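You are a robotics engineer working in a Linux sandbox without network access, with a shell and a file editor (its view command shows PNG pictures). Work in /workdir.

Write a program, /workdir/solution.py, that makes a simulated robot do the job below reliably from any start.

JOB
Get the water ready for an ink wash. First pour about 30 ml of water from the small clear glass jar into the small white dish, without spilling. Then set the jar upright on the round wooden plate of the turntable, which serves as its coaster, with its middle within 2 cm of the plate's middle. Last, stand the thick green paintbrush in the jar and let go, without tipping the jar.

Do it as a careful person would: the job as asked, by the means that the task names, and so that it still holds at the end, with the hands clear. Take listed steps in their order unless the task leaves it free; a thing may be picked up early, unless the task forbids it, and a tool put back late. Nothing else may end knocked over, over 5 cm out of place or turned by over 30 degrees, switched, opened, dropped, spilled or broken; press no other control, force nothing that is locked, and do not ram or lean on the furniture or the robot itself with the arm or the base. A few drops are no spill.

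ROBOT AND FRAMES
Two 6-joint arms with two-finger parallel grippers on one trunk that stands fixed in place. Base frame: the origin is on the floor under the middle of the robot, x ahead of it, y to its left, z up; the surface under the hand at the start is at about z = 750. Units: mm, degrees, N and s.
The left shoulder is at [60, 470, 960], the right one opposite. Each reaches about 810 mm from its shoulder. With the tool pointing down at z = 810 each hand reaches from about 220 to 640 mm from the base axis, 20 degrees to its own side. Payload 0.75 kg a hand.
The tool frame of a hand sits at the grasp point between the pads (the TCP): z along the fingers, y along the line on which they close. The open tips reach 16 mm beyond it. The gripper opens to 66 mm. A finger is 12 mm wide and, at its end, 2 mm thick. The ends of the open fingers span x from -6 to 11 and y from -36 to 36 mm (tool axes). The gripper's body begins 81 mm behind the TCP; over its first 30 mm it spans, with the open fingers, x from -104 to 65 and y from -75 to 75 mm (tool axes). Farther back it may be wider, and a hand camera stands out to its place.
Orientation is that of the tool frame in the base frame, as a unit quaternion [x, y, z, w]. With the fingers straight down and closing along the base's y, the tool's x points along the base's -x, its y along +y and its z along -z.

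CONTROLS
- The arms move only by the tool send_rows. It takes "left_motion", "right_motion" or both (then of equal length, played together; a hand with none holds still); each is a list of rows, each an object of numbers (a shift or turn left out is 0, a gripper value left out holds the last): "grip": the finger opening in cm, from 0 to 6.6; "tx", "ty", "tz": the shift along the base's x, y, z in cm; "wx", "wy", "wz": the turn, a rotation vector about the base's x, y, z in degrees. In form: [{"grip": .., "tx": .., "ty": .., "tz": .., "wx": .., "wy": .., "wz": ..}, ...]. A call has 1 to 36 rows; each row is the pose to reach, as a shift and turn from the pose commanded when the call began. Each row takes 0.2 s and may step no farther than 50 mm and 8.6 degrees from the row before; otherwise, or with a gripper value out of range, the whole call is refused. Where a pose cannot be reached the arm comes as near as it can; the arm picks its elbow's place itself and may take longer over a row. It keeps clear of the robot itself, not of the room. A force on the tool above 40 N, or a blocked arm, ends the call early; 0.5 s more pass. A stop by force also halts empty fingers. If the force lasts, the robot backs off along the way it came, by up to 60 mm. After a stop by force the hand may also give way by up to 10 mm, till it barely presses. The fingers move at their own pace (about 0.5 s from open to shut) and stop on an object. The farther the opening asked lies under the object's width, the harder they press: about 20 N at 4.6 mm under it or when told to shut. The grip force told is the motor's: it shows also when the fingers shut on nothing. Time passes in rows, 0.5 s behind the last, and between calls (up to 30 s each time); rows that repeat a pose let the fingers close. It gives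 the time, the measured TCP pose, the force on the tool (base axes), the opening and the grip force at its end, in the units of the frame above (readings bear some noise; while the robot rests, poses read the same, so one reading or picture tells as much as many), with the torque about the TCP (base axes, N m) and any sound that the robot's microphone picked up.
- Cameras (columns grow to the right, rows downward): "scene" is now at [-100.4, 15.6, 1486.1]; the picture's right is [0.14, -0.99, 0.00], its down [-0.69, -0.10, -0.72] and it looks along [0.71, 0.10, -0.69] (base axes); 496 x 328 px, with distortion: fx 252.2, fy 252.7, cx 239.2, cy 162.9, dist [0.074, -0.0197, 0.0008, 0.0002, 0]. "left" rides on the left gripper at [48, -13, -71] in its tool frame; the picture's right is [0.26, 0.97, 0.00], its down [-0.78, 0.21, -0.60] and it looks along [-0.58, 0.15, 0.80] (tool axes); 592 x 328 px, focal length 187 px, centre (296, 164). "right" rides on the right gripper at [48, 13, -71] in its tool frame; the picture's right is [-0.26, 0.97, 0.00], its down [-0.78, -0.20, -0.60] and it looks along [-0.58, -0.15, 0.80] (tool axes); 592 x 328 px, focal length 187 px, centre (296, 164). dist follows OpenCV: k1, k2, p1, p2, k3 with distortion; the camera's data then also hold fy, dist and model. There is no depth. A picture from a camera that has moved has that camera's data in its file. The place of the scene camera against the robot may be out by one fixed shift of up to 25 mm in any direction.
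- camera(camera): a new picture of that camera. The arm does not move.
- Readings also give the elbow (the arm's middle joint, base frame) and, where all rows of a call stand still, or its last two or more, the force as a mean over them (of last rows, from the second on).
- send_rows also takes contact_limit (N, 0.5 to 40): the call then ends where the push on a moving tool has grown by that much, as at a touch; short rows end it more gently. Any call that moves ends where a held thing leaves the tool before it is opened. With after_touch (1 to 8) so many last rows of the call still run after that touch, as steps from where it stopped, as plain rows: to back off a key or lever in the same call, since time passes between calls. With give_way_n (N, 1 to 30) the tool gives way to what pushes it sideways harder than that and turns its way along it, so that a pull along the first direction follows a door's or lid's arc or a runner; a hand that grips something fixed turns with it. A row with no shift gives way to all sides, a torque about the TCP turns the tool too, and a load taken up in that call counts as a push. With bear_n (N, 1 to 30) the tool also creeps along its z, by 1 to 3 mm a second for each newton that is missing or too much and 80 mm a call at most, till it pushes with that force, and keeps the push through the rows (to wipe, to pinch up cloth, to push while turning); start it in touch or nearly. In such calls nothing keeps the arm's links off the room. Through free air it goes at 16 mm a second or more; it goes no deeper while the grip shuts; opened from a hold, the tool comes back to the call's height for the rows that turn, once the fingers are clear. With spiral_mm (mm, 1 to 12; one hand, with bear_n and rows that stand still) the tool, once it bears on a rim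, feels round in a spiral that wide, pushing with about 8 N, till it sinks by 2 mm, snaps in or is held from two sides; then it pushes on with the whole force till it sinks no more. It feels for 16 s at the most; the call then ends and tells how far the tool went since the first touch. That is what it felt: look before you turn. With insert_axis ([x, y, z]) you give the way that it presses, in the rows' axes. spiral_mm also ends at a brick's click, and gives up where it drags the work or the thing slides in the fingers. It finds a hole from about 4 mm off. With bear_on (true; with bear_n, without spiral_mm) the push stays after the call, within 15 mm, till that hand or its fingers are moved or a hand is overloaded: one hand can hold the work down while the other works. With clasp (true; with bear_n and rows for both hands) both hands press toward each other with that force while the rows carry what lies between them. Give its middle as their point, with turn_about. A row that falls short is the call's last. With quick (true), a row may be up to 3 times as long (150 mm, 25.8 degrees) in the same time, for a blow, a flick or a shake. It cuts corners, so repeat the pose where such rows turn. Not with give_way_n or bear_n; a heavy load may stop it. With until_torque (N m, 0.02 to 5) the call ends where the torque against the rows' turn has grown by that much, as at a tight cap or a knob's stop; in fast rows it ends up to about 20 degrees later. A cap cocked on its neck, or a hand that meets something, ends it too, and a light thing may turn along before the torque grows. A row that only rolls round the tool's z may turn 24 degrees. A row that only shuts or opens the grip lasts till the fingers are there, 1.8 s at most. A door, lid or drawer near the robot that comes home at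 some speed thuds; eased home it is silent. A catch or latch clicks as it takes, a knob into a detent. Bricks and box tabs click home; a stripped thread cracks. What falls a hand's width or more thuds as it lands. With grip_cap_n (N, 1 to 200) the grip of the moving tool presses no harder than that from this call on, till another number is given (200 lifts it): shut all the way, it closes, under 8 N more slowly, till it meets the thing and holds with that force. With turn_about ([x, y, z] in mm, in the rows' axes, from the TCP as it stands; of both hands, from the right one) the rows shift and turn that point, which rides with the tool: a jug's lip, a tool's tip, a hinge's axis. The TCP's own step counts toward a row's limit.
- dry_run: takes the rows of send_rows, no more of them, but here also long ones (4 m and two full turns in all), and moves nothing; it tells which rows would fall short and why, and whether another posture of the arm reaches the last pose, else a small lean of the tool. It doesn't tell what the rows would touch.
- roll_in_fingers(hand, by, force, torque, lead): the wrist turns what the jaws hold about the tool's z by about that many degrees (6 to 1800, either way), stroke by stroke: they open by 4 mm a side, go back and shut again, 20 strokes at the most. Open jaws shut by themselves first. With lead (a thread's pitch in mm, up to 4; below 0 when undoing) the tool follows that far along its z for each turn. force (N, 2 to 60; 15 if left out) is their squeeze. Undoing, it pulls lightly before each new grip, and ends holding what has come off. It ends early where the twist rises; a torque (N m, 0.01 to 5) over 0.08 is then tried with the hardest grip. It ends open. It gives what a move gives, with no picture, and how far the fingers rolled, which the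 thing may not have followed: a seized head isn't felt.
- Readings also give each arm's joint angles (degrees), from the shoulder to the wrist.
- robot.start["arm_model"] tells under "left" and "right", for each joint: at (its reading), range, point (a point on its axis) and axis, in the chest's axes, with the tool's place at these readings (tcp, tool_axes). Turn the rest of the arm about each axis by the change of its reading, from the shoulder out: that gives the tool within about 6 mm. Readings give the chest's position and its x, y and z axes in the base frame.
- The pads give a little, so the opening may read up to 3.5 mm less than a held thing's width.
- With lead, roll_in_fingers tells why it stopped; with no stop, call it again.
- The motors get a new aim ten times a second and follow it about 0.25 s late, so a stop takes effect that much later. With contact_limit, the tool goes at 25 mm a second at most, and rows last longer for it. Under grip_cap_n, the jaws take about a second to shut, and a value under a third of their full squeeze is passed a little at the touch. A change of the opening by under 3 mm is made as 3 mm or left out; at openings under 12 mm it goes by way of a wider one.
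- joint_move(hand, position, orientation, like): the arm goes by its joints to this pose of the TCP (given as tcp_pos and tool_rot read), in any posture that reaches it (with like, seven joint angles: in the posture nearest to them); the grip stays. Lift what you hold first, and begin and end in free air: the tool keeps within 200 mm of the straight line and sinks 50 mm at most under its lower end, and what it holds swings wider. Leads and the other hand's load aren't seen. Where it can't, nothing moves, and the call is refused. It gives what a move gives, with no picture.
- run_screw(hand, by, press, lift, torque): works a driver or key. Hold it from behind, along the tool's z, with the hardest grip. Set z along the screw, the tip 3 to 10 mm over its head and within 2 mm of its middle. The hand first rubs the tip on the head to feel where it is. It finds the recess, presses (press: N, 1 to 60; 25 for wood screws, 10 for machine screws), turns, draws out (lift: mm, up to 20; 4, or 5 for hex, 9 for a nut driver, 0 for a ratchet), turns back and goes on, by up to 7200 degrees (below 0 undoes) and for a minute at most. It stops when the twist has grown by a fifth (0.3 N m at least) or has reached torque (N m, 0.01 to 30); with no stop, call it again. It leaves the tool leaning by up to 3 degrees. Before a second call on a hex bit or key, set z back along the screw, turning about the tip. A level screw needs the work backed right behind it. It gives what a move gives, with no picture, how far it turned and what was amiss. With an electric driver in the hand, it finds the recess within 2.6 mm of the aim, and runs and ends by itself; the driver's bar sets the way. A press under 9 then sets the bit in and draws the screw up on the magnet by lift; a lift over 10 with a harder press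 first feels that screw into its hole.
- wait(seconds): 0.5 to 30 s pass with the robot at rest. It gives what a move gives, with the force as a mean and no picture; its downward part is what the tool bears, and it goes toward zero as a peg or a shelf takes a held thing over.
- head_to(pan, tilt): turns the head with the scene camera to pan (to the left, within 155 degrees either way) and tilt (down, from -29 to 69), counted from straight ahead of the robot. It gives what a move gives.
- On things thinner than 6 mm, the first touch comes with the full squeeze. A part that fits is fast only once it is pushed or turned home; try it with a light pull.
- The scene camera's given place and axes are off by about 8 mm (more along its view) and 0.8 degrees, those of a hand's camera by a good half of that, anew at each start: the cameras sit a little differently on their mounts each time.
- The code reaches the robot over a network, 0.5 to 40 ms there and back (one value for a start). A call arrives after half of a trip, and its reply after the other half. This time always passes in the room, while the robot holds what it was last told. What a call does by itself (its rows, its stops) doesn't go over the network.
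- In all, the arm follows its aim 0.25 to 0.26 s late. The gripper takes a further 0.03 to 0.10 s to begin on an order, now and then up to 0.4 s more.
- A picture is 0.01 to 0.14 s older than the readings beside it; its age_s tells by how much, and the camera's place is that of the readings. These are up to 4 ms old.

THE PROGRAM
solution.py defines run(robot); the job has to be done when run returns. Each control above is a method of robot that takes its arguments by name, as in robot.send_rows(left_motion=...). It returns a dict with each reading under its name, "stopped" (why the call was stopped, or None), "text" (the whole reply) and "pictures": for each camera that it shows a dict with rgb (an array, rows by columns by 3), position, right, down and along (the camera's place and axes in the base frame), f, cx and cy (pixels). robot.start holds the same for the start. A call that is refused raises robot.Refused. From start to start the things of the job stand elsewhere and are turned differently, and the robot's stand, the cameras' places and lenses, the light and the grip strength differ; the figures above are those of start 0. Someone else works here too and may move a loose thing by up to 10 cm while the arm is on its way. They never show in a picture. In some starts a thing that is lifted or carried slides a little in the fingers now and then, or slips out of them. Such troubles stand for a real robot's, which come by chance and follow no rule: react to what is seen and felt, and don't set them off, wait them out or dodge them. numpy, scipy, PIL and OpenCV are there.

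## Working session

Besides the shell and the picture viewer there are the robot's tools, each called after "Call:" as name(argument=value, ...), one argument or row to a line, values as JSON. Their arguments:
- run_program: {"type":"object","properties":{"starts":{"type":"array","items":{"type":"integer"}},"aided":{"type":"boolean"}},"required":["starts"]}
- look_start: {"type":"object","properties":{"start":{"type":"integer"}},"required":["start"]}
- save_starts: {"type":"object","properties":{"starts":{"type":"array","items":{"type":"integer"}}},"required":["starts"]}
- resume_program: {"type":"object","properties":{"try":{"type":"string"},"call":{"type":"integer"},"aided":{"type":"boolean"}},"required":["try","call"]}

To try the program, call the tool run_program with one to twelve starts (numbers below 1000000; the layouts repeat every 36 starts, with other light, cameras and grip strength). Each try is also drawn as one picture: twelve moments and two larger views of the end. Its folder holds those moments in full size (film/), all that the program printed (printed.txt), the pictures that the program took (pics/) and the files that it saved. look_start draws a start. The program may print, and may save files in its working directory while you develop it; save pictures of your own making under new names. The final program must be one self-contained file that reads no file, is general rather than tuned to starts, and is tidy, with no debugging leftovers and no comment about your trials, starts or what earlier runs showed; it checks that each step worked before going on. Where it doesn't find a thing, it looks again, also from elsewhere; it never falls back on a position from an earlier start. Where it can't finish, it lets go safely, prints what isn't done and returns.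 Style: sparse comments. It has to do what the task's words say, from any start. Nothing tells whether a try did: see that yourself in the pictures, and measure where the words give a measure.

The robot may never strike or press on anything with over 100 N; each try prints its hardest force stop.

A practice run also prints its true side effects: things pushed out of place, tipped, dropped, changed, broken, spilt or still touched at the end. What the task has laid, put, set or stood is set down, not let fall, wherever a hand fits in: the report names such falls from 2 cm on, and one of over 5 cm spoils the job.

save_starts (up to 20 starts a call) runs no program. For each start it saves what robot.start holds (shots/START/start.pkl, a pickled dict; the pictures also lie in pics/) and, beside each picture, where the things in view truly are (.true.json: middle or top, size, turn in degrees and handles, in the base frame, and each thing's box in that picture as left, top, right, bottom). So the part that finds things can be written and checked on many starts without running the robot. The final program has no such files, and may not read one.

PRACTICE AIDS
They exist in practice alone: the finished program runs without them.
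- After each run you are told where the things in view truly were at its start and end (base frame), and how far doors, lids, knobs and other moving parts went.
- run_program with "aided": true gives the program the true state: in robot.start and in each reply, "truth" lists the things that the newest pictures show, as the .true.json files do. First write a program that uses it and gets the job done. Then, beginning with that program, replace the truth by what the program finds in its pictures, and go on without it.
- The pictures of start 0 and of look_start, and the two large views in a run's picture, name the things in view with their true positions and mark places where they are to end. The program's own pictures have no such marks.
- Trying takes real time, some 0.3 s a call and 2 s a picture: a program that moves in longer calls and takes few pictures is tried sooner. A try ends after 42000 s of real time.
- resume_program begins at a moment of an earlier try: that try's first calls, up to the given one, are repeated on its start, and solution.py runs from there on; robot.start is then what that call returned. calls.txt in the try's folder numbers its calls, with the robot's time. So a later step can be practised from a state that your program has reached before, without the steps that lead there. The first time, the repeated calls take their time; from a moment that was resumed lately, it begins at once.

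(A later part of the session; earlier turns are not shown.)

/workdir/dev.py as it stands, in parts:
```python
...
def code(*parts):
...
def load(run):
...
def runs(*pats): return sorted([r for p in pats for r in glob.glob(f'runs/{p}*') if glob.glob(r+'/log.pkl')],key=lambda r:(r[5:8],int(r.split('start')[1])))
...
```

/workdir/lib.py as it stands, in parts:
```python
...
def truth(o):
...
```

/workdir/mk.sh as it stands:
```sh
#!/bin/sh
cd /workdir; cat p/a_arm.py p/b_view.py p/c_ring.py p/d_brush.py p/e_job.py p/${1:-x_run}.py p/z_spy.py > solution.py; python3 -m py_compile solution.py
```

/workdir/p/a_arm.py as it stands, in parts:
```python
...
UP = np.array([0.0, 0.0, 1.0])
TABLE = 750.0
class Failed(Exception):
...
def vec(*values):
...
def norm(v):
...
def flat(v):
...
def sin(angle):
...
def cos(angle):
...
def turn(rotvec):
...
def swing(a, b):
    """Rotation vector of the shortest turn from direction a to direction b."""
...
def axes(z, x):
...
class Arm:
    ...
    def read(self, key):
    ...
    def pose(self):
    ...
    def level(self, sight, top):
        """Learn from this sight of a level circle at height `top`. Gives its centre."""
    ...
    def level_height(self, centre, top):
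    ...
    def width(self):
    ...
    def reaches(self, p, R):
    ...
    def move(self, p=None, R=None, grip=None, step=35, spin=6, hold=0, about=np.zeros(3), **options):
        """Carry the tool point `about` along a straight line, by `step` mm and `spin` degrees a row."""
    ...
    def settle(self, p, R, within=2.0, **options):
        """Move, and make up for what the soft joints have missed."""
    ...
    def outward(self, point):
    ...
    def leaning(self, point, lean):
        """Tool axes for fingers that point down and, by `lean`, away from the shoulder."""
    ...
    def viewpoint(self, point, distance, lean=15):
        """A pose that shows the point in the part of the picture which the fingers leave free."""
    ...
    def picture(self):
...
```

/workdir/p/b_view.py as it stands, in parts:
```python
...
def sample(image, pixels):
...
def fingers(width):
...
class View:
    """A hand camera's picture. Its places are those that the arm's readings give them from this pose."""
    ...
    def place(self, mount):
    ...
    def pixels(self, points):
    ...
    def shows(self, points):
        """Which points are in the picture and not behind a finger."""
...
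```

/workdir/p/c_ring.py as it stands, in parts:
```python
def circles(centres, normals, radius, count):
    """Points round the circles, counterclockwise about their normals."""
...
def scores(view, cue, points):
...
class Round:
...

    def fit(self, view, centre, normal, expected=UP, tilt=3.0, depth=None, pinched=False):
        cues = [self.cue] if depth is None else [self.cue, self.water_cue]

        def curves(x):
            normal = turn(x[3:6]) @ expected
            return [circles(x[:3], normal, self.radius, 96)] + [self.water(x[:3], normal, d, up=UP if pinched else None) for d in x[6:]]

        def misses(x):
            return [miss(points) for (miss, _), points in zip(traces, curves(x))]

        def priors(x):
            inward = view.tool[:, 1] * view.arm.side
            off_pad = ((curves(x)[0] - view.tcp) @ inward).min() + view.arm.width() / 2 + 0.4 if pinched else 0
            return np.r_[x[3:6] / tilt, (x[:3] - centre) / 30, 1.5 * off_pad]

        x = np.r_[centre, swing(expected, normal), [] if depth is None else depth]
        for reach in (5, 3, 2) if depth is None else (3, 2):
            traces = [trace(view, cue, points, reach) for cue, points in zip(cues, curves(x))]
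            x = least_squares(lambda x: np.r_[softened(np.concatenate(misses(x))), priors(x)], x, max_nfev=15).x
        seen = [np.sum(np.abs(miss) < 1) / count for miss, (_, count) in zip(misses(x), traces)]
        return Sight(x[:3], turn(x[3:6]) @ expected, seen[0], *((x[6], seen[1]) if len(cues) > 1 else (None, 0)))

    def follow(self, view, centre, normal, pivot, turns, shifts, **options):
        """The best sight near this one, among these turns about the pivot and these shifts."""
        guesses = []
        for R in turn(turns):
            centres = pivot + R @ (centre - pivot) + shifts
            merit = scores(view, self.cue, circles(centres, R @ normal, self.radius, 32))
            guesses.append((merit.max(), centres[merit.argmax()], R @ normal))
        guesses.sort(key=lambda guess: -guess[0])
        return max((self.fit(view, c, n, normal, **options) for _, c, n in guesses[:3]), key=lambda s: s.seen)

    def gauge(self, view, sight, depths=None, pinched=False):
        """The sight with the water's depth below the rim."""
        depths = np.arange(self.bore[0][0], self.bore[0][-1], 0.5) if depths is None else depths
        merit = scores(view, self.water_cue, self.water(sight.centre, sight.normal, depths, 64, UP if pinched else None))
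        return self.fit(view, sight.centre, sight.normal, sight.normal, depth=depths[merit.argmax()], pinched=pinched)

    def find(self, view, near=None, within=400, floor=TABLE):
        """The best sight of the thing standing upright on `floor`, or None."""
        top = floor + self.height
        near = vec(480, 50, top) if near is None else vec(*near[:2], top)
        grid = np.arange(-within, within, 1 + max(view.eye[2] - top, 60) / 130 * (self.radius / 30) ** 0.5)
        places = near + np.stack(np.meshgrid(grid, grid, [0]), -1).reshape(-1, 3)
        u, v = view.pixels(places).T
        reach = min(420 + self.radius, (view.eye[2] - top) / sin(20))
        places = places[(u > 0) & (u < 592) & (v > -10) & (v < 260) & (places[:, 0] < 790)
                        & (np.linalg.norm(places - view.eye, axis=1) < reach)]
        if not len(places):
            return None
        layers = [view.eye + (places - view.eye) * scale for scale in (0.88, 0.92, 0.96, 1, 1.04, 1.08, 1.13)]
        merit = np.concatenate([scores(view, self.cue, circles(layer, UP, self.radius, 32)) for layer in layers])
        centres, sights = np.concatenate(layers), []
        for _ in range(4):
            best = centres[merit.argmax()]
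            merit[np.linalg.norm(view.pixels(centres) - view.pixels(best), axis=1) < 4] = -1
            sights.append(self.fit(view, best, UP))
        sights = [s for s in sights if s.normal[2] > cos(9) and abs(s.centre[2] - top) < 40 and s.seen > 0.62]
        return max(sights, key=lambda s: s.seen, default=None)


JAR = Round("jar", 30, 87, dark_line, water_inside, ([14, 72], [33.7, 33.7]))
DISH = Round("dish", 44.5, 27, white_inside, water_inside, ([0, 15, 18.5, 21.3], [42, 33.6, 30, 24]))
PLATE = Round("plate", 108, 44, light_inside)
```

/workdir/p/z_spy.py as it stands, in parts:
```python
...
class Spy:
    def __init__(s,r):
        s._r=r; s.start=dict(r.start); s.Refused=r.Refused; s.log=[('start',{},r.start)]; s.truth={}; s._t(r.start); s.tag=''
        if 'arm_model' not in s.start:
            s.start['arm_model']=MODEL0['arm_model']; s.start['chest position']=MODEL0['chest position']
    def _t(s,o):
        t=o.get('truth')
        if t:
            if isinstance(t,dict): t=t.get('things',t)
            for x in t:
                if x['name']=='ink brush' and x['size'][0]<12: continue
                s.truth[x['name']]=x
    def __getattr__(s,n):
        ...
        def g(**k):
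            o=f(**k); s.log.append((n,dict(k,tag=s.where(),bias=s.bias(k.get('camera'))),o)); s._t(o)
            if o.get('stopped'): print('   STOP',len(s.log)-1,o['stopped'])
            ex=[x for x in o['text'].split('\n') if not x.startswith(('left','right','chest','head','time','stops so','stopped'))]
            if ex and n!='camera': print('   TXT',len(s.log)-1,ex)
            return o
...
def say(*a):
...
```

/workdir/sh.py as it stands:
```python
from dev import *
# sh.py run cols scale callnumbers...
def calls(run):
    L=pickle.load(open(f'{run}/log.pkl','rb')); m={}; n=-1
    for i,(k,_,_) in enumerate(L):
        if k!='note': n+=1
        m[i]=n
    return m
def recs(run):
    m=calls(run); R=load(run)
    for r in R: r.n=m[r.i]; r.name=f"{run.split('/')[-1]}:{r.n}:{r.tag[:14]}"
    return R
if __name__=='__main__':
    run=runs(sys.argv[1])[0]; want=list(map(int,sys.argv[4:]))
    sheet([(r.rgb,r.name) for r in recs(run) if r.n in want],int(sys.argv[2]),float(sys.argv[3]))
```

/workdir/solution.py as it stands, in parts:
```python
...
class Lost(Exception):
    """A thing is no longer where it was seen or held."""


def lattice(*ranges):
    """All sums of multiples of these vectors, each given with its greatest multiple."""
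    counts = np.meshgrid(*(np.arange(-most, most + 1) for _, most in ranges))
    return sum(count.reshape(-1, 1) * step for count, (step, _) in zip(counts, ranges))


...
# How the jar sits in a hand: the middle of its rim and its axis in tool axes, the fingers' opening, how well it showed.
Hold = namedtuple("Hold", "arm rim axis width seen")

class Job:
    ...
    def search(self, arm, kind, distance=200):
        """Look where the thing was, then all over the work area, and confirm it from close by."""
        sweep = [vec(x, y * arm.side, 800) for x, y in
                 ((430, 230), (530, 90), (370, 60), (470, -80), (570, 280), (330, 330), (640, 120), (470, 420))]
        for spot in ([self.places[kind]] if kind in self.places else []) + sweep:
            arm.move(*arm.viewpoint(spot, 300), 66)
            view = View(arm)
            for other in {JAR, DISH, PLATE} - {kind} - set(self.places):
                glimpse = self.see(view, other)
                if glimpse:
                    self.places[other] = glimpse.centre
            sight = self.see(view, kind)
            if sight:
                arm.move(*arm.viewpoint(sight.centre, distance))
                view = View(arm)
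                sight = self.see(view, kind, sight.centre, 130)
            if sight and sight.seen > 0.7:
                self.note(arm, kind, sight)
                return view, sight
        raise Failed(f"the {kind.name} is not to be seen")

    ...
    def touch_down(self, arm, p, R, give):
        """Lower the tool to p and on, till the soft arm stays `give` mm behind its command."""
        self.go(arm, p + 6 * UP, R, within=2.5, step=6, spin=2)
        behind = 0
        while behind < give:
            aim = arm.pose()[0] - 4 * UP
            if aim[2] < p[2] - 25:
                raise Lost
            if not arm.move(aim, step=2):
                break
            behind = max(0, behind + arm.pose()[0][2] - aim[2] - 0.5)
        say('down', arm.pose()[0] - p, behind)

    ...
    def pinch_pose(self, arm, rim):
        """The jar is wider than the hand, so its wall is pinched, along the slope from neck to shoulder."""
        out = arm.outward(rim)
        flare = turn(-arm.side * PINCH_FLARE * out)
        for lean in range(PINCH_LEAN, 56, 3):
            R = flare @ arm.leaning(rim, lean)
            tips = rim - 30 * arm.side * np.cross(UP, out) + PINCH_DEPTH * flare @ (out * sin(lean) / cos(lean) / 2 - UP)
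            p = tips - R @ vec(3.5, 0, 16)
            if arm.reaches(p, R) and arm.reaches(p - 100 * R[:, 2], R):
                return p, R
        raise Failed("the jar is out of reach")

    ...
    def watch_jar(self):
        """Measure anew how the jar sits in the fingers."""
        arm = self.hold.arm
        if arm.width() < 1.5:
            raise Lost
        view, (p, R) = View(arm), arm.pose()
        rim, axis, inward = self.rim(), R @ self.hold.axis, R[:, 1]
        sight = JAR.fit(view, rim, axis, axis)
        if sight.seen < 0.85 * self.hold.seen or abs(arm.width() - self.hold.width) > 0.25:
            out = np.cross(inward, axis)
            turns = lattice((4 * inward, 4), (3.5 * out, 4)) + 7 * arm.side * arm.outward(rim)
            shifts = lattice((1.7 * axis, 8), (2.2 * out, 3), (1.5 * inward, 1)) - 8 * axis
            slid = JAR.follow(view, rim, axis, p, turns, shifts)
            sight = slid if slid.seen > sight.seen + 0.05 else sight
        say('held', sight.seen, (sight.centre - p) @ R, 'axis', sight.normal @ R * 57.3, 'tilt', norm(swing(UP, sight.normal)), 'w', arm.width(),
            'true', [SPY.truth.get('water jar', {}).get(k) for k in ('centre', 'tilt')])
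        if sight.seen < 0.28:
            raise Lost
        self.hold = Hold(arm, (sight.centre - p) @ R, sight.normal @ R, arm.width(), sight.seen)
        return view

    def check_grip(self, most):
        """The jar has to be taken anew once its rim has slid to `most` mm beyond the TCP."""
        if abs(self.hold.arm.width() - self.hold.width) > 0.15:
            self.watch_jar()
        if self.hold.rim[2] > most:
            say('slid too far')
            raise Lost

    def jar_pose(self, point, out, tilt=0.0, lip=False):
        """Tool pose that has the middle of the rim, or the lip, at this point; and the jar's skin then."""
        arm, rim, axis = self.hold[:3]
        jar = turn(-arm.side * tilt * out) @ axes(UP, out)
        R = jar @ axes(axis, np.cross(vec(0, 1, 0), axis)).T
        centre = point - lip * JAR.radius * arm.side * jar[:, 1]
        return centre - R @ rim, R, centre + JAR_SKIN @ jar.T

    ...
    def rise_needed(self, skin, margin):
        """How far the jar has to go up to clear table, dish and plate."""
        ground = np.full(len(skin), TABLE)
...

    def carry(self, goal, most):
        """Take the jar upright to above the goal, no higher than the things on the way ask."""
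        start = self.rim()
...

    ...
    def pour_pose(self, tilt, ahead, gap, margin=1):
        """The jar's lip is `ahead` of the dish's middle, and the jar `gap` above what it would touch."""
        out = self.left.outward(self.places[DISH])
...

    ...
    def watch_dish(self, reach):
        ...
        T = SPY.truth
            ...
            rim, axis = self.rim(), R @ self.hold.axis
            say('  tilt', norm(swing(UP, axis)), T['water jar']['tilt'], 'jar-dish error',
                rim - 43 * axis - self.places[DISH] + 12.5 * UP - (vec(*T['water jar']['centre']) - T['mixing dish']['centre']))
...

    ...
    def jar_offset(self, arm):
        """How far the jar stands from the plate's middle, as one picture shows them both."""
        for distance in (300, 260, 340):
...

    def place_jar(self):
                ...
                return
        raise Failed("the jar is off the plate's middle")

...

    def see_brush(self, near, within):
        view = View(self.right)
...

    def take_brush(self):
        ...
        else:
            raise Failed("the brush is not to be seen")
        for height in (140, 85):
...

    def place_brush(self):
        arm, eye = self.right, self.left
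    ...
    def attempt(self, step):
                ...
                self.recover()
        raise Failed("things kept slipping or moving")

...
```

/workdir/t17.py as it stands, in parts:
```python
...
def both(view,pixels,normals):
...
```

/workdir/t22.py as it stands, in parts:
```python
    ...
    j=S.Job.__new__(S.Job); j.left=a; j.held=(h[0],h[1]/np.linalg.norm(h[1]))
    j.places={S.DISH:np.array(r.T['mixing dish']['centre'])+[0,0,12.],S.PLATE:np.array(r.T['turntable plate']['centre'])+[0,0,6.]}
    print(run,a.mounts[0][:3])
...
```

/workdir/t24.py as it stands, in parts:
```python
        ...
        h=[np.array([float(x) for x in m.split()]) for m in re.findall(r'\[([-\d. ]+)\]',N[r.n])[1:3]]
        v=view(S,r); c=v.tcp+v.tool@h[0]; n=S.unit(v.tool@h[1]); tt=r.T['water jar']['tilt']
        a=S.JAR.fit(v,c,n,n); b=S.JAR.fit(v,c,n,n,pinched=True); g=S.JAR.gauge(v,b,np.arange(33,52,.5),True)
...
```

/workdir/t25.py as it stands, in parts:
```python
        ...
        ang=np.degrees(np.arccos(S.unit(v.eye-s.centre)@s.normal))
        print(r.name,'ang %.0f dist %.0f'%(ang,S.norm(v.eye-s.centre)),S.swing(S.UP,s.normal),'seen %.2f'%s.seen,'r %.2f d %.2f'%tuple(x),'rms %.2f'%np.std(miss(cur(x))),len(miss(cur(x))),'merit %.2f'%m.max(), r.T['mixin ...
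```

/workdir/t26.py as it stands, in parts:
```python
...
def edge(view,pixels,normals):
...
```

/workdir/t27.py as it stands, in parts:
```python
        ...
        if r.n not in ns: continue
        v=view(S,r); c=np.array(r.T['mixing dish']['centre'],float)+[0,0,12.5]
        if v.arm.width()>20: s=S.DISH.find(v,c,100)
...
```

View /workdir/v/a.png

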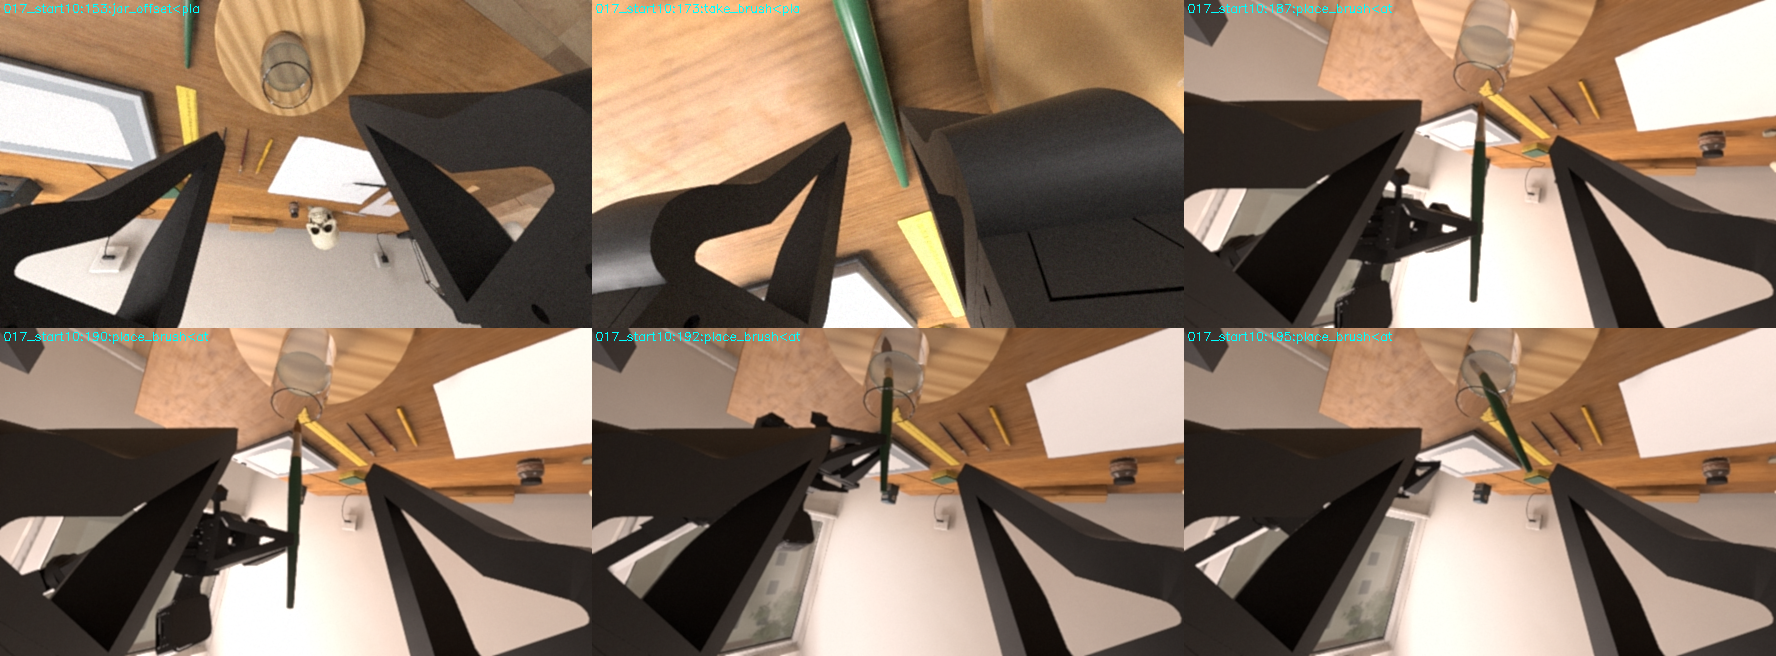

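```bash
cd /workdir && cp -r p p_017 && python3 - <<'E'
s=open('p/c_ring.py').read()
s=s.replace('''    def fit(self, view, centre, normal, expected=UP, tilt=3.0, depth=None, pinched=False):
''','''    def volume(self, depth):
        depths = np.linspace(depth, self.bore[0][-1], 50)
        return np.pi * np.mean(np.interp(depths, *self.bore) ** 2) * (depths[-1] - depth) / 1000

    def fit(self, view, centre, normal, expected=UP, tilt=3.0, depth=None, pinched=False):
        """Fit the rim, and with a `depth` the water too. A pinched thing has its wall at the outer pad."""
''')
s=s.replace('([0, 15, 18.5, 21.3], [42, 33.6, 30, 24])','([6, 15, 18.5, 21.3], [38.6, 33.6, 30, 24])')
open('p/c_ring.py','w').write(s)
E
cat > p/d_brush.py <<'E'


# The brush, measured from the tip of its bristles.
FERRULE_END = 53
Brush = namedtuple("Brush", "tip along")


def is_green(view, points):
    red, green, blue = np.moveaxis(view.rgb + 8, 2, 0)
    return sample(np.minimum(green / red - 1.12, green / blue - 1.05) * view.free, view.pixels(points)) > 0


def green_bars(view, origin, u, v):
    """The slim green patches, laid on a plane through `origin`: their middle, direction and spread along it."""
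    plane = origin + u[:, None] + v
    count, labels = cv2.connectedComponents(np.uint8(is_green(view, plane)))
    for label in range(1, count):
        spot = plane[labels == label]
        if len(spot) > 150:
            middle = spot.mean(0)
            along, across = np.linalg.svd(spot - middle, full_matrices=False)[2][:2]
            if np.std(spot @ across) < 7:
                yield middle, along, (spot - middle) @ along


def lying_brush(view, near, within):
    """The brush that lies on the level plane through `near`, or None. Its handle is thick at the ferrule."""
    steps = np.arange(-within, within, 1.0)[:, None]
    for middle, along, spread in green_bars(view, near, steps * vec(1, 0, 0), steps * vec(0, 1, 0)):
        for way in (1, -1):
            first, last = np.percentile(way * spread, (0.3, 99.7))
            thick = np.sum(way * spread < first + 35) > 1.2 * np.sum(way * spread > last - 35)
            whole = view.shows(middle + np.outer((first - 8, last + 4), way * along)).all()
            if thick and whole and 105 < last - first < 165:
                return Brush(middle + (first - FERRULE_END) * way * along, way * along)
    return None


def brush_near(view, expected, sideways):
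    """The brush near where it is expected, taken to be off only lengthwise and `sideways`, or None."""
    found = []
    for middle, along, spread in green_bars(view, expected.tip + 105 * expected.along, np.arange(-70, 71.0)[:, None] * sideways,
                                            np.arange(-110, 111.0)[:, None] * expected.along):
        way = np.sign(along @ expected.along)
        first, last = np.percentile(way * spread, (0.5, 99.5))
        if last - first > 30 and way * along @ expected.along > cos(35):
            found.append(Brush(middle + (first - FERRULE_END) * way * along, way * along))
    return min(found, key=lambda brush: brush.tip @ expected.along, default=None)


def brush_stands(view, rim):
    """Whether a green handle rises out of the jar's mouth, leaning on its rim."""
    spokes = circles(np.zeros(3), UP, 1, 90)
    return any(is_green(view, rim + 22 * spokes + np.arange(10, 80, 4)[:, None, None] * (cos(lean) * UP + sin(lean) * spokes))
               .mean(0).max() > 0.7 for lean in range(10, 40, 3))
E
cat > p/e_job.py <<'E'


PLATE_TOP = TABLE + PLATE.height
# Points on the jar's outside, from the middle of its rim, with z along its axis.
JAR_SKIN = np.concatenate([circles(-depth * UP, UP, 31 if depth < 12 else 35, 24) for depth in np.linspace(0, 87, 30)])
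MOUTH, ML_PER_MM = 28.3, 3.57
WANTED, ENOUGH = 30, 23
# A short, brisk dip keeps the water from running down the glass. It has to pass the level that is to remain.
DIP, OVERSHOOT = (0.4, 0.9, 1, 1, 1, 0.4), 4.9
AHEAD = -15
PINCH_LEAN, PINCH_FLARE, PINCH_DEPTH = 25, 15, 18
BRUSH_GRIP, BRUSH_SLANT = 125, 9
POURING, PLACING, STANDING = "pouring the water", "setting the jar on the plate", "standing the brush in the jar"


class Lost(Exception):
    """A thing is no longer where it was seen or held."""


def lattice(*ranges):
    """All sums of multiples of these vectors, each given with its greatest multiple."""
    counts = np.meshgrid(*(np.arange(-most, most + 1) for _, most in ranges))
    return sum(count.reshape(-1, 1) * step for count, (step, _) in zip(counts, ranges))


def cube(step, most):
    return lattice(*((step * axis, most) for axis in np.eye(3)))


def apart(a, b):
    return norm(flat(a - b))


def brim_tilt(depth):
    """The tilt at which water that stands `depth` below the jar's rim comes to its lip."""
    return np.degrees(np.arctan2(depth, MOUTH))


# How the jar sits in a hand: the middle of its rim and its axis in tool axes, the fingers' opening, how well it showed.
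Hold = namedtuple("Hold", "arm rim axis width seen")


class Job:
    def __init__(self, robot):
        readings = dict(robot.start)
        self.robot = robot
        self.left, self.right = Arm(robot, "left", readings), Arm(robot, "right", readings)
        self.done = set()
        self.places = {}
        self.dish_doubt = 0
        self.hold = None
        self.brush_rest = None
        self.first_depth = None
        self.dips = 0

    # Looking

    def park(self, arm):
        p, spot = arm.pose()[0], vec(300, 400 * arm.side, 1060)
        if p[2] < 960:
            arm.move(vec(*p[:2], 970))
        arm.move(spot, arm.leaning(spot, 15), 66)

    def ground(self, point):
        return PLATE_TOP if PLATE in self.places and apart(point, self.places[PLATE]) < PLATE.radius else TABLE

    def see(self, view, kind, near=None, within=400):
        floors = (TABLE, PLATE_TOP) if kind is JAR else (TABLE,)
        sights = filter(None, (kind.find(view, near, within, floor) for floor in floors))
        sight = max(sights, key=lambda s: s.seen, default=None)
        say('see', kind.name, view.arm.name, sight and (sight.centre, swing(UP, sight.normal)[:2], round(sight.seen, 2))) #dbg
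        return sight

    def note(self, arm, kind, sight):
        self.places[kind] = arm.level(sight, (self.ground(sight.centre) if kind is JAR else TABLE) + kind.height)
        return self.places[kind]

    def search(self, arm, kind, distance=200):
        """Look where the thing was, then all over the work area, and confirm it from close by."""
        sweep = [vec(x, y * arm.side, 800) for x, y in
                 ((430, 230), (530, 90), (370, 60), (470, -80), (570, 280), (330, 330), (640, 120), (470, 420))]
        for spot in ([self.places[kind]] if kind in self.places else []) + sweep:
            arm.move(*arm.viewpoint(spot, 300), 66)
            view = View(arm)
            for other in (JAR, DISH, PLATE):
                glimpse = other is not kind and other not in self.places and self.see(view, other)
                if glimpse:
                    self.places[other] = glimpse.centre
            sight = self.see(view, kind)
            if sight:
                arm.move(*arm.viewpoint(sight.centre, distance))
                view = View(arm)
                sight = self.see(view, kind, sight.centre, 130)
            if sight and sight.seen > 0.7:
                self.note(arm, kind, sight)
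                return view, sight
        raise Failed(f"the {kind.name} is not to be seen")

    # Moving with care

    def go(self, arm, p, R, **options):
        """Move with a load. A stop is tried once more, unless the fingers are empty."""
        for _ in range(2):
            if arm.settle(p, R, **options) and arm.width() > 1.5:
                return
            if arm.width() < 1.5:
                break
        raise Lost

    def touch_down(self, arm, p, R, give):
        """Lower the tool to p and on, till the soft arm stays `give` mm behind its command."""
        self.go(arm, p + 6 * UP, R, within=2.5, step=6, spin=2)
        behind = 0
        while behind < give:
            aim = arm.pose()[0] - 4 * UP
            if aim[2] < p[2] - 25:
                raise Lost
            if not arm.move(aim, step=2):
                break
            behind = max(0, behind + arm.pose()[0][2] - aim[2] - 0.5)
        say('down', arm.pose()[0] - p, behind) #dbg

    def release(self, arm, opening=28):
        self.hold = self.brush_rest = None
        arm.move(grip=opening, hold=2)
        p, R = arm.pose()
        arm.move(p - 70 * R[:, 2], step=10)

    # The jar

    def pinch_pose(self, arm, rim):
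        """The jar is wider than the hand, so its wall is pinched, along the slope from neck to shoulder."""
        out = arm.outward(rim)
        flare = turn(-arm.side * PINCH_FLARE * out)
        for lean in range(PINCH_LEAN, 56, 3):
            R = flare @ arm.leaning(rim, lean)
            tips = rim - 30 * arm.side * np.cross(UP, out) + PINCH_DEPTH * flare @ (out * sin(lean) / cos(lean) / 2 - UP)
            p = tips - R @ vec(3.5, 0, 16)
            if arm.reaches(p, R) and arm.reaches(p - 100 * R[:, 2], R):
                return p, R
        raise Failed("the jar is out of reach")

    def approach_jar(self, arm):
        """Bring the fingers to just above the jar. Gives the water's depths below the rim, as gauged on the way."""
        rim, depths = self.places[JAR], []
        for back in (100, 70, 45):
            for _ in range(4):
                p, R = self.pinch_pose(arm, rim)
                arm.move(p - back * R[:, 2], R, 28, step=20)
                view = View(arm)
                sight = self.see(view, JAR, rim, 120)
                if not sight:
                    raise Lost
                water = JAR.gauge(view, sight)
                say('water', water.depth, water.wet, swing(sight.normal, water.normal)) #dbg
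                if water.wet > 0.5:
                    sight = water
                    depths.append(water.depth)
                before, rim = rim, self.note(arm, JAR, sight)
                if norm(rim - before) < back / 4:
                    break
            else:
                raise Lost
        return depths

    def take_jar(self, arm):
        rim = self.places[JAR]
        for _ in range(3):
            p, R = self.pinch_pose(arm, rim)
            arm.move(p, R, step=8)
            sight = JAR.follow(View(arm), rim, UP, cube(1.2, 10), tilt=8)
            if sight.seen < 0.4:
                raise Lost
            rim = sight.centre
            miss = self.pinch_pose(arm, rim)[0] - arm.pose()[0]
            say('in', sight.seen, miss, swing(UP, sight.normal), arm.lift[2], arm.offsets) #dbg
            if abs(miss @ R[:, 1]) < 4 and norm(miss) < 5 and abs(miss[2]) < 2:
                break
        p, R = arm.pose()
        self.hold = Hold(arm, (rim - p) @ R, UP @ R, 0, 1)
        arm.move(grip=0, hold=4)
        self.watch_jar()
        self.go(arm, arm.pose()[0] + 14 * UP, None, within=6, step=5)
        self.watch_jar()
        self.check_grip(-1)

    def rim(self):
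        p, R = self.hold.arm.pose()
        return p + R @ self.hold.rim

    def tilt(self):
        return norm(swing(UP, self.hold.arm.pose()[1] @ self.hold.axis))

    def watch_jar(self):
        """Measure anew how the jar sits in the fingers."""
        arm = self.hold.arm
        if arm.width() < 1.5:
            raise Lost
        view, (p, R) = View(arm), arm.pose()
        rim, axis, inward = self.rim(), R @ self.hold.axis, R[:, 1]
        sight = JAR.fit(view, rim, axis, axis, pinched=True)
        if sight.seen < 0.85 * self.hold.seen or abs(arm.width() - self.hold.width) > 0.25:
            out = np.cross(inward, axis)
            turns = lattice((4 * inward, 4), (3.5 * out, 4)) + 7 * arm.side * arm.outward(rim)
            shifts = lattice((1.7 * axis, 8), (2.2 * out, 3), (1.5 * inward, 1)) - 8 * axis
            slid = JAR.follow(view, rim, axis, shifts, p, turns, tilt=8, pinched=True)
            sight = slid if slid.seen > sight.seen + 0.05 else sight
        seen, water = sight.seen, JAR.gauge(view, sight, np.arange(33, 52, 0.5), pinched=True)
        if water.wet > 0.45 and sight.normal[2] > cos(36):
            sight = water
        say('held', seen, (sight.centre - p) @ R, 'axis', sight.normal @ R * 57.3, 'tilt', norm(swing(UP, sight.normal)), 'w', arm.width(), 'wet', water.wet, water.depth, 'true', [SPY.truth.get('water jar', {}).get(k) for k in ('centre', 'tilt')]) #dbg
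        self.hold = self.hold._replace(width=arm.width())
        if seen < 0.2:
            raise Lost
        self.hold = Hold(arm, (sight.centre - p) @ R, sight.normal @ R, arm.width(), seen)
        return view

    def check_grip(self, most):
        """The jar has to be taken anew once its rim has slid to `most` mm beyond the TCP."""
        if abs(self.hold.arm.width() - self.hold.width) > 0.15:
            self.watch_jar()
        if self.hold.rim[2] > most:
            say('slid too far') #dbg
            raise Lost

    def jar_pose(self, point, out, tilt=0.0, lip=False):
        """Tool pose that has the middle of the rim, or the lip, at this point; and the jar's skin then."""
        arm, rim, axis = self.hold[:3]
        jar = turn(-arm.side * tilt * out) @ axes(UP, out)
        R = jar @ axes(axis, np.cross(vec(0, 1, 0), axis)).T
        centre = point - lip * JAR.radius * arm.side * jar[:, 1]
        return centre - R @ rim, R, centre + JAR_SKIN @ jar.T

    def upright_pose(self, spot, height):
        return self.jar_pose(vec(*spot[:2], height), self.hold.arm.outward(spot))[:2]

    def rise_needed(self, skin, margin):
        """How far the jar has to go up to clear table, dish and plate."""
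        ground = np.full(len(skin), TABLE)
        for kind in (DISH, PLATE):
            over = np.linalg.norm((skin - self.places[kind])[:, :2], axis=1) < kind.radius + margin
            ground[over] = np.maximum(ground[over], TABLE + kind.height + 1)
        return np.max(ground - skin[:, 2])

    def carry(self, goal, most):
        """Take the jar upright to above the goal, no higher than the things on the way ask."""
        start = self.rim()
        height = 16 + max(self.rise_needed(flat(spot) + JAR_SKIN, 15) for spot in np.linspace(start, goal, 30))
        if apart(start, goal) > 30:
            height = max(height, TABLE + DISH.height + 10 + JAR.height)
        for spot in np.linspace(start, goal, int(apart(start, goal) / 120) + 2)[int(height < start[2] + 3):]:
            self.go(self.hold.arm, *self.upright_pose(spot, height), within=8, step=15, spin=3)
            self.check_grip(most)

    def set_down(self, goal):
        arm = self.hold.arm
        self.touch_down(arm, *self.upright_pose(goal, self.ground(goal) + JAR.height), 6)
        self.places[JAR] = self.rim()
        say('put', [SPY.truth.get('water jar', {}).get(k) for k in ('centre', 'tilt')]) #dbg
        self.release(arm)

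    def put_aside(self, near, most):
        """Set the jar down next to `near`, well clear of the dish and of the plate's edge."""
        plate = self.places[PLATE]
        spots = [spot for spot in near + lattice((vec(6, 0, 0), 40), (vec(0, 6, 0), 40))
                 if apart(spot, self.places[DISH]) > 104 + self.dish_doubt and not 55 < apart(spot, plate) < 165
                 and abs(spot[0] - plate[0]) < 112 and 340 < apart(spot, self.hold.arm.shoulder) < 660]
        goal = min(spots, key=lambda spot: apart(spot, near), default=near)
        self.carry(goal, most)
        self.set_down(goal)

    # Pouring

    def pour_pose(self, tilt, ahead=AHEAD, gap=4, margin=1):
        """The jar's lip is `ahead` of the dish's middle, and the jar `gap` above what it would touch."""
        out = self.left.outward(self.places[DISH])
        p, R, skin = self.jar_pose(self.places[DISH] + ahead * np.cross(UP, out), out, tilt, True)
        return p + UP * (self.rise_needed(skin, margin) + gap), R

    def tilting(self, first, last):
        return [self.pour_pose(tilt, np.interp(tilt, (0, 28, 44), (-75, 0, AHEAD)), np.interp(tilt, (0, 28, 46), (30, 18, 8)), 12)
                for tilt in np.linspace(first, last, int(abs(last - first) / 2.5) + 2)]

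    def watch_dish(self, reach):
        """Measure jar and dish in one picture. False if the dish does not show near its place."""
        arm, dish = self.left, self.places[DISH]
        sight = DISH.follow(self.watch_jar(), dish, UP, cube(2, reach // 2), tilt=0.02)
        say('dish', sight.seen, sight.centre - dish) #dbg
        if sight.seen > 0.4:
            self.places[DISH] = arm.level_height(sight.centre, TABLE + DISH.height)
        SPY.truth and say('  tilt', self.tilt(), SPY.truth['water jar']['tilt'], 'jar-dish error', self.rim() - 43 * arm.pose()[1] @ self.hold.axis - self.places[DISH] + 12.5 * UP - (vec(*SPY.truth['water jar']['centre']) - SPY.truth['mixing dish']['centre'])) #dbg
        self.check_grip(1)
        return sight.seen > 0.4

    def dip(self, depth, amount):
        """Pour this amount from the jar, whose water stands `depth` below its rim."""
        arm, dish = self.left, self.places[DISH]
        brim, peak = brim_tilt(depth), brim_tilt(depth + amount / ML_PER_MM) + OVERSHOOT
        self.carry(dish - 105 * np.cross(UP, arm.outward(dish)), 1)
        self.watch_dish(20) #dbg
        try:
            arm.follow(self.tilting(0, 28))
            if not self.watch_dish(20):
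                self.dish_doubt = 80
                raise Lost
            arm.follow(self.tilting(28, brim - 10))
            self.watch_dish(6)
            self.go(arm, *self.pour_pose(brim - 6), step=4, spin=1.5)
            self.check_grip(1)
            say('ready', self.tilt(), SPY.truth.get('water jar', {}).get('tilt'), 'brim', brim, 'peak', peak, 'depth', depth, 'amount', amount) #dbg
            self.dips += 1
            tilts = [brim - 2] + [brim + part * (peak - brim) for part in DIP] + [brim - 4]
            arm.follow([self.pour_pose(tilt) for tilt in tilts] + self.tilting(brim - 10, 35))
            self.watch_jar()
            for a, b in ((35, 28), (28, 20), (20, 10)): arm.follow(self.tilting(a, b)); View(arm) #dbg
        finally:
            if arm.width() > 1.5:
                arm.follow(self.tilting(min(self.tilt(), brim - 10), 0))

    def gauge_dish(self):
        """How much water the dish holds, or None if no water's edge shows in it."""
        amounts = []
        for distance in (200, 170, 230):
            water = DISH.gauge(*self.search(self.left, DISH, distance))
            self.dish_doubt = 0
            if not self.dips:
                return 0
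            say('GAUGE', water.wet, water.depth, DISH.volume(water.depth)) #dbg
            if water.wet > 0.75 and 4 < water.depth < 21:
                return DISH.volume(water.depth)
        return None

    def pour(self):
        arm = self.left
        self.park(self.right)
        if PLATE not in self.places or not self.dips:
            self.search(arm, PLATE, 300)
        while True:
            poured = self.gauge_dish()
            if poured is not None and poured >= ENOUGH:
                break
            if self.dips > 3:
                raise Failed("too little water has gone into the dish")
            self.search(arm, JAR)
            depths = self.approach_jar(arm)
            if not depths:
                raise Lost
            depth = np.median(depths)
            if not self.dips:
                self.first_depth = depth
            if poured is None:
                poured = (depth - self.first_depth) * ML_PER_MM
                if poured >= ENOUGH:
                    break
            self.take_jar(arm)
            self.dip(depth, WANTED - poured)
            # Both hands reach this place.
            self.put_aside(self.places[PLATE] + vec(-101, 134, 0), 6)
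            say('AFTER', depth, np.array(self.approach_jar(arm))) #dbg
        self.park(arm)

    # The jar on the plate

    def jar_offset(self):
        """How far the jar stands from the plate's middle, as one picture shows them both."""
        arm = self.right
        for distance in (300, 340, 320):
            arm.move(*arm.viewpoint(self.places[PLATE] + 30 * UP, distance), 66)
            view = View(arm)
            plate, jar = self.see(view, PLATE, self.places[PLATE], 120), self.see(view, JAR, self.places[PLATE], 120)
            if plate and jar:
                offset = flat(turn(swing(plate.normal, UP)) @ (jar.centre - plate.centre))
                self.places[JAR] = self.note(arm, PLATE, plate) + offset + JAR.height * UP
                say('offset', offset, SPY.truth and vec(*SPY.truth['water jar']['centre']) - SPY.truth['turntable plate']['centre']) #dbg
                return offset
        raise Lost

    def place_jar(self):
        arm = self.right
        self.search(arm, JAR)
        self.search(arm, PLATE, 300)
        for _ in range(5):
            if self.ground(self.places[JAR]) > TABLE and norm(self.jar_offset()) < 13:
                return
            self.approach_jar(arm)
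            self.take_jar(arm)
            self.carry(self.places[PLATE], 6)
            plate = PLATE.follow(self.watch_jar(), self.places[PLATE], UP, cube(3, 8), tilt=0.02)
            say('plate', plate.seen, plate.centre - self.places[PLATE], SPY.truth and self.rim() - plate.centre - vec(*SPY.truth['water jar']['centre']) + SPY.truth['turntable plate']['centre']) #dbg
            self.set_down(self.places[PLATE])
        raise Failed("the jar is off the plate's middle")

    # The brush

    def see_brush(self, near, within):
        brush = lying_brush(View(self.right), flat(near) + (self.ground(near) + 7) * UP, within)
        say('brush', brush and (brush.tip + 95 * brush.along, brush.along * 57.3), SPY.truth.get('ink brush', {}).get('centre')) #dbg
        return brush

    def search_brush(self):
        arm, plate = self.right, self.places[PLATE]
        for x, y in ((0, -150), (-100, -150), (80, -180), (0, -270), (-110, -270), (-150, 0), (-60, 160), (110, -20)):
            spot = vec(plate[0] + x, plate[1] + y, TABLE)
            arm.move(*arm.viewpoint(spot, 330), 66)
            brush = self.see_brush(spot, 280)
            if brush:
                return brush
        raise Failed("the brush is not to be seen")

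    def take_brush(self):
        arm, brush = self.right, self.search_brush()
        for height in (140, 85):
            for _ in range(3):
                before = brush.tip + BRUSH_GRIP * brush.along
                arm.move(before + height * UP - (30 + 0.3 * height) * brush.along, axes(-UP, -brush.along), 44)
                brush = self.see_brush(before, 200)
                if not brush:
                    raise Lost
                if norm(brush.tip + BRUSH_GRIP * brush.along - before) < 20:
                    break
        grip, across = brush.tip + BRUSH_GRIP * brush.along, np.cross(UP, brush.along)
        # The hand leans away from the plate, with the fingertips down at the table.
        R = axes(sin(6) * across * np.sign(across @ (self.places[PLATE] - grip)) - cos(6) * UP, -brush.along)
        p = flat(grip) + (self.ground(grip) + 1.5) * UP - R @ vec(3.5, 0, 16.5)
        for _ in range(3):
            arm.settle(p - 24 * R[:, 2], R, grip=27, step=15)
            seen = brush_near(View(arm), brush, across)
            if not seen:
                raise Lost
            miss = (seen.tip + seen.along * ((grip - seen.tip) @ seen.along) - grip) @ across
            say('aside', miss, seen.along * 57.3, arm.pose()[0] + 24 * R[:, 2] - p) #dbg
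            if abs(miss) > 15:
                raise Lost
            grip, p = grip + miss * across, p + miss * across
            if abs(miss) < 3:
                break
        self.touch_down(arm, p, R, 3)
        self.brush_rest = p, R
        arm.move(grip=0, hold=4)
        self.go(arm, arm.pose()[0] + 30 * UP, None, within=8, step=8)
        say('width', arm.width()) #dbg
        if arm.width() < 4:
            raise Lost

    def brush_pose(self, tip, out):
        """Tool pose that holds the brush nearly upright, its top leaning toward `out`, with its tip there."""
        R = axes(out * cos(BRUSH_SLANT) - UP * sin(BRUSH_SLANT), -UP)
        return tip - R @ vec(3.5 + BRUSH_GRIP, 0, 10), R

    def lay_brush_back(self):
        arm, (p, R) = self.right, self.brush_rest
        if arm.pose()[0][2] > p[2] + 60:
            self.go(arm, vec(*arm.pose()[0][:2], self.places[JAR][2] + BRUSH_GRIP + 45), None, within=10, step=16)
            self.go(arm, vec(*p[:2], arm.pose()[0][2]), None, within=10, step=16)
            self.go(arm, p + 130 * UP, R, within=10, step=16, spin=5)
        self.touch_down(arm, p, R, 3)

    def watch_mouth(self):
        """The left hand's picture of the jar's mouth, and the middle of that."""
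        eye, jar = self.left, self.places[JAR]
        for distance, lean in ((240, 45), (215, 35), (270, 55)):
            eye.move(*eye.viewpoint(jar + 30 * UP, distance, lean), 66)
            view = View(eye)
            sight = self.see(view, JAR, jar, 120)
            if sight:
                yield view, sight.centre

    def place_brush(self):
        arm, jar = self.right, self.places[JAR]
        # Turned aside from the forearm's line, where the wrist would lock.
        out = turn(35 * UP) @ arm.outward(jar)
        along = UP * cos(BRUSH_SLANT) + out * sin(BRUSH_SLANT)
        self.take_brush()
        self.go(arm, *self.brush_pose(vec(*arm.pose()[0][:2], jar[2] + 35), out), within=10, step=16, spin=5)
        self.go(arm, *self.brush_pose(jar + 35 * along, out), within=4, step=16, spin=4)
        for _ in range(5):
            for view, mouth in self.watch_mouth():
                brush = brush_near(view, Brush(mouth + 25 * along, along), np.cross(along, np.cross(out, UP)))
                if brush:
                    break
            else:
                self.done.discard(PLACING)
                raise Lost
            miss = mouth + 15 * brush.along - brush.tip
            say('hang', miss, swing(along, brush.along), mouth - jar, [SPY.truth.get('ink brush', {}).get(k) for k in ('centre', 'tilt', 'foot_top_z')], SPY.truth.get('water jar', {}).get('centre')) #dbg
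            if apart(mouth, jar) > 45 or brush.along[2] < cos(25):
                self.done.discard(PLACING)
                raise Lost
            if norm(miss) < 5:
                break
            self.go(arm, arm.pose()[0] + miss, None, step=8)
        else:
            raise Lost
        self.go(arm, arm.pose()[0] + miss - (15 + JAR.height - 3) * brush.along, None, within=5, step=8)
        View(self.left); say('low', [SPY.truth.get('ink brush', {}).get(k) for k in ('centre', 'tilt', 'foot_top_z')]) #dbg
        self.release(arm, 40)
        self.park(arm)
        stands = any(brush_stands(view, mouth) for view, mouth in self.watch_mouth())
        say('end', stands, [SPY.truth.get('ink brush', {}).get(k) for k in ('centre', 'tilt', 'foot_top_z')]) #dbg
        self.park(self.left)
        if not stands:
            raise Lost

    # When something has slipped or was moved

    def free_hands(self):
        """Set down what is still held, and take both hands up."""
        if self.hold:
            if self.hold.arm.width() > 1.5:
                self.put_aside(self.rim(), np.inf)
            else:
                self.places[JAR] = self.rim()
                self.release(self.hold.arm)
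        if self.brush_rest:
            self.park(self.left)
            if self.right.width() > 1.5:
                self.lay_brush_back()
            self.release(self.right)
        for arm in (self.left, self.right):
            p = arm.pose()[0]
            if p[2] < 930:
                arm.move(vec(*p[:2], 940), step=15)

    def attempt(self, work, tries):
        for _ in range(tries):
            try:
                self.free_hands()
                return work()
            except (Lost, self.robot.Refused):
                say('RECOVER', _tb.format_exc().split('\n')[-4:-2], [f.name for f in _tb.extract_tb(__import__('sys').exc_info()[2])]); print('recover', SPY.n, [f.name for f in _tb.extract_tb(__import__('sys').exc_info()[2])][2:]) #dbg
                continue
        raise Failed("things kept slipping or moving")

    def work(self):
        for name, step in ((POURING, self.pour), (PLACING, self.place_jar), (STANDING, self.place_brush)):
            if name not in self.done:
                step()
                self.done.add(name)

    def withdraw(self):
        self.park(self.right)
        self.park(self.left)
E
cat > p/x_run.py <<'E'


def run(robot):
    job = Job(robot)
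    try:
        job.attempt(job.work, 14)
    except Failed as trouble:
        print(f"Stopped: {trouble}.")
        try:
            job.attempt(job.withdraw, 3)
        except Failed:
            print("A hand could not set its load down.")
    for name in (POURING, PLACING, STANDING):
        if name not in job.done:
            print(f"Not done: {name}.")
E
python3 - <<'E'
s=open('p/c_ring.py').read()
old=s[s.index('    def follow(self'):s.index('    def gauge(self')]
new='''    def follow(self, view, centre, normal, shifts, pivot=np.zeros(3), turns=np.zeros((1, 3)), **options):
        """The best sight near this one, among these shifts and these turns about the pivot."""
        guesses = []
        for R in turn(turns):
            centres = pivot + R @ (centre - pivot) + shifts
            merit = scores(view, self.cue, circles(centres, R @ normal, self.radius, 32))
            guesses.append((merit.max(), centres[merit.argmax()], R @ normal))
        guesses.sort(key=lambda guess: -guess[0])
        return max((self.fit(view, c, n, normal, **options) for _, c, n in guesses[:3]), key=lambda s: s.seen)

'''
s=s.replace(old,new); open('p/c_ring.py','w').write(s)
s=open('p/z_spy.py').read()
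s=s.replace("s.tag=''","s.tag=''; s.n=0").replace("o=f(**k); s.log","o=f(**k); s.n+=1; s.log").replace("print('   STOP',len(s.log)-1","print('   STOP',s.n").replace("print('   TXT',len(s.log)-1","print('   TXT',s.n")
open('p/z_spy.py','w').write(s)
E
./mk.sh && cat > t15.py <<'E'
from sh import *
import time
S=code('a_arm','b_view','c_ring','d_brush')
for run in runs(*sys.argv[1:]):
  o=[]
  for r in recs(run):
    b=r.T.get('ink brush')
    if not b or not r.tag.startswith('see_brush'): continue
    v=view(S,r); c=np.array(b['centre'],float)
    B=S.lying_brush(v,c,280)
    o.append((r.n,B and (np.round(B.tip+95*B.along-c)[:2].tolist(),round(B.along[0],1))))
  print(run,o)
  for r in recs(run):
    if r.tag.startswith('place_br'):
        v=view(S,r); s=S.JAR.find(v,np.array(r.T['water jar']['centre'],float),120,S.TABLE+44); print(r.n,s and (s.seen,S.brush_stands(v,s.centre)))
E
python3 t15.py 016 017
```

```text
runs/016_start5 []
runs/016_start10 []
runs/016_start19 [(97, ([6.0, -5.0], np.float64(1.0))), (99, ([6.0, -2.0], np.float64(1.0))), (101, ([7.0, -3.0], np.float64(1.0)))]
121 (np.float64(0.84375), False)
123 (np.float64(0.8333333333333334), False)
126 (np.float64(0.71875), True)
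128 (np.float64(0.6979166666666666), True)
130 (np.float64(0.7291666666666666), True)
runs/016_start33 [(92, ([-11.0, -4.0], np.float64(1.0))), (94, ([-12.0, -2.0], np.float64(1.0))), (96, ([-12.0, -3.0], np.float64(1.0)))]
119 (np.float64(0.84375), False)
122 (np.float64(0.8333333333333334), False)
125 (np.float64(0.875), False)
128 (np.float64(0.8645833333333334), False)
130 (np.float64(0.7395833333333334), False)
132 (np.float64(0.75), False)
runs/017_start10 [(155, ([1.0, 8.0], np.float64(1.0))), (157, ([0.0, 10.0], np.float64(1.0))), (159, ([-0.0, 8.0], np.float64(1.0))), (162, ([1.0, 9.0], np.float64(1.0))), (164, ([1.0, 10.0], np.float64(1.0))), (166, ([1.0, 9.0], np.float64(1.0)))]
187 (np.float64(0.71875), False)
190 (np.float64(0.7291666666666666), False)
192 (np.float64(0.6979166666666666), True)
195 None
runs/017_start33 [(99, ([-9.0, -3.0], np.float64(1.0))), (101, ([-11.0, -1.0], np.float64(1.0))), (105, ([-10.0, -4.0], np.float64(1.0))), (107, ([-10.0, -2.0], np.float64(1.0))), (111, ([-10.0, -3.0], np.float64(1.0))), (113, ([-11.0, -1.0], np.float64(1.0))), (117, ([-9.0, -3.0], np.float64(1.0))), (119, ([-10.0, -1.0], np.float64(1.0))), (122, ([-9.0, -3.0], np.float64(1.0))), (124, ([-10.0, -1.0], np.float64(1.0))), (127, ([-10.0, -4.0], np.float64(1.0))), (129, ([-11.0, -1.0], np.float64(1.0)))]
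```

```bash
cd /workdir && python3 - <<'E'
s=open('p/e_job.py').read()
s=s.replace('''        stands = any(brush_stands(view, mouth) for view, mouth in self.watch_mouth())
''','''        stands = brush_stands(View(self.left), mouth) or any(brush_stands(*seen) for seen in self.watch_mouth())
''')
s=s.replace('''                self.done.add(name)

''','''                self.done.add(name)
        if norm(self.jar_offset()) > 20:
            self.done.discard(PLACING)
            raise Failed("the jar has been pushed off the plate's middle")
        self.park(self.right)

''')
s=s.replace('''            self.set_down(self.places[PLATE])
''','''            self.set_down(plate.centre if plate.seen > 0.3 else self.places[PLATE])
''')
s=s.replace('def see(self, view, kind, near=None, within=400):','def see(self, view, kind, near=None, within=400, least=0.62):').replace('''        sights = filter(None, (kind.find(view, near, within, floor) for floor in floors))
        sight = max(sights, key=lambda s: s.seen, default=None)
''','''        sights = [s for floor in floors for s in kind.find(view, near, within, floor) if s.seen > least]
        sight = max(sights, key=lambda s: s.seen, default=None)
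''').replace('sight = self.see(view, JAR, jar, 120)\n            if sight:\n                yield','sight = self.see(view, JAR, jar, 120, 0.55)\n            if sight:\n                yield')
open('p/e_job.py','w').write(s)
s=open('p/c_ring.py').read()
s=s.replace('''"""The best sight of the thing standing upright on `floor`, or None."""''','''"""The likeliest sights of the thing standing upright on `floor`."""''').replace('''        if not len(places):
            return None''','''        if not len(places):
            return []''').replace('''        sights = [s for s in sights if s.normal[2] > cos(9) and abs(s.centre[2] - top) < 40 and s.seen > 0.62]
        return max(sights, key=lambda s: s.seen, default=None)
''','''        return [s for s in sights if s.normal[2] > cos(9) and abs(s.centre[2] - top) < 40]
''')
open('p/c_ring.py','w').write(s)
E
./mk.sh; python3 -m pyflakes solution.py 2>&1 | head
```

```text
python3.13: No module named pyflakes
```

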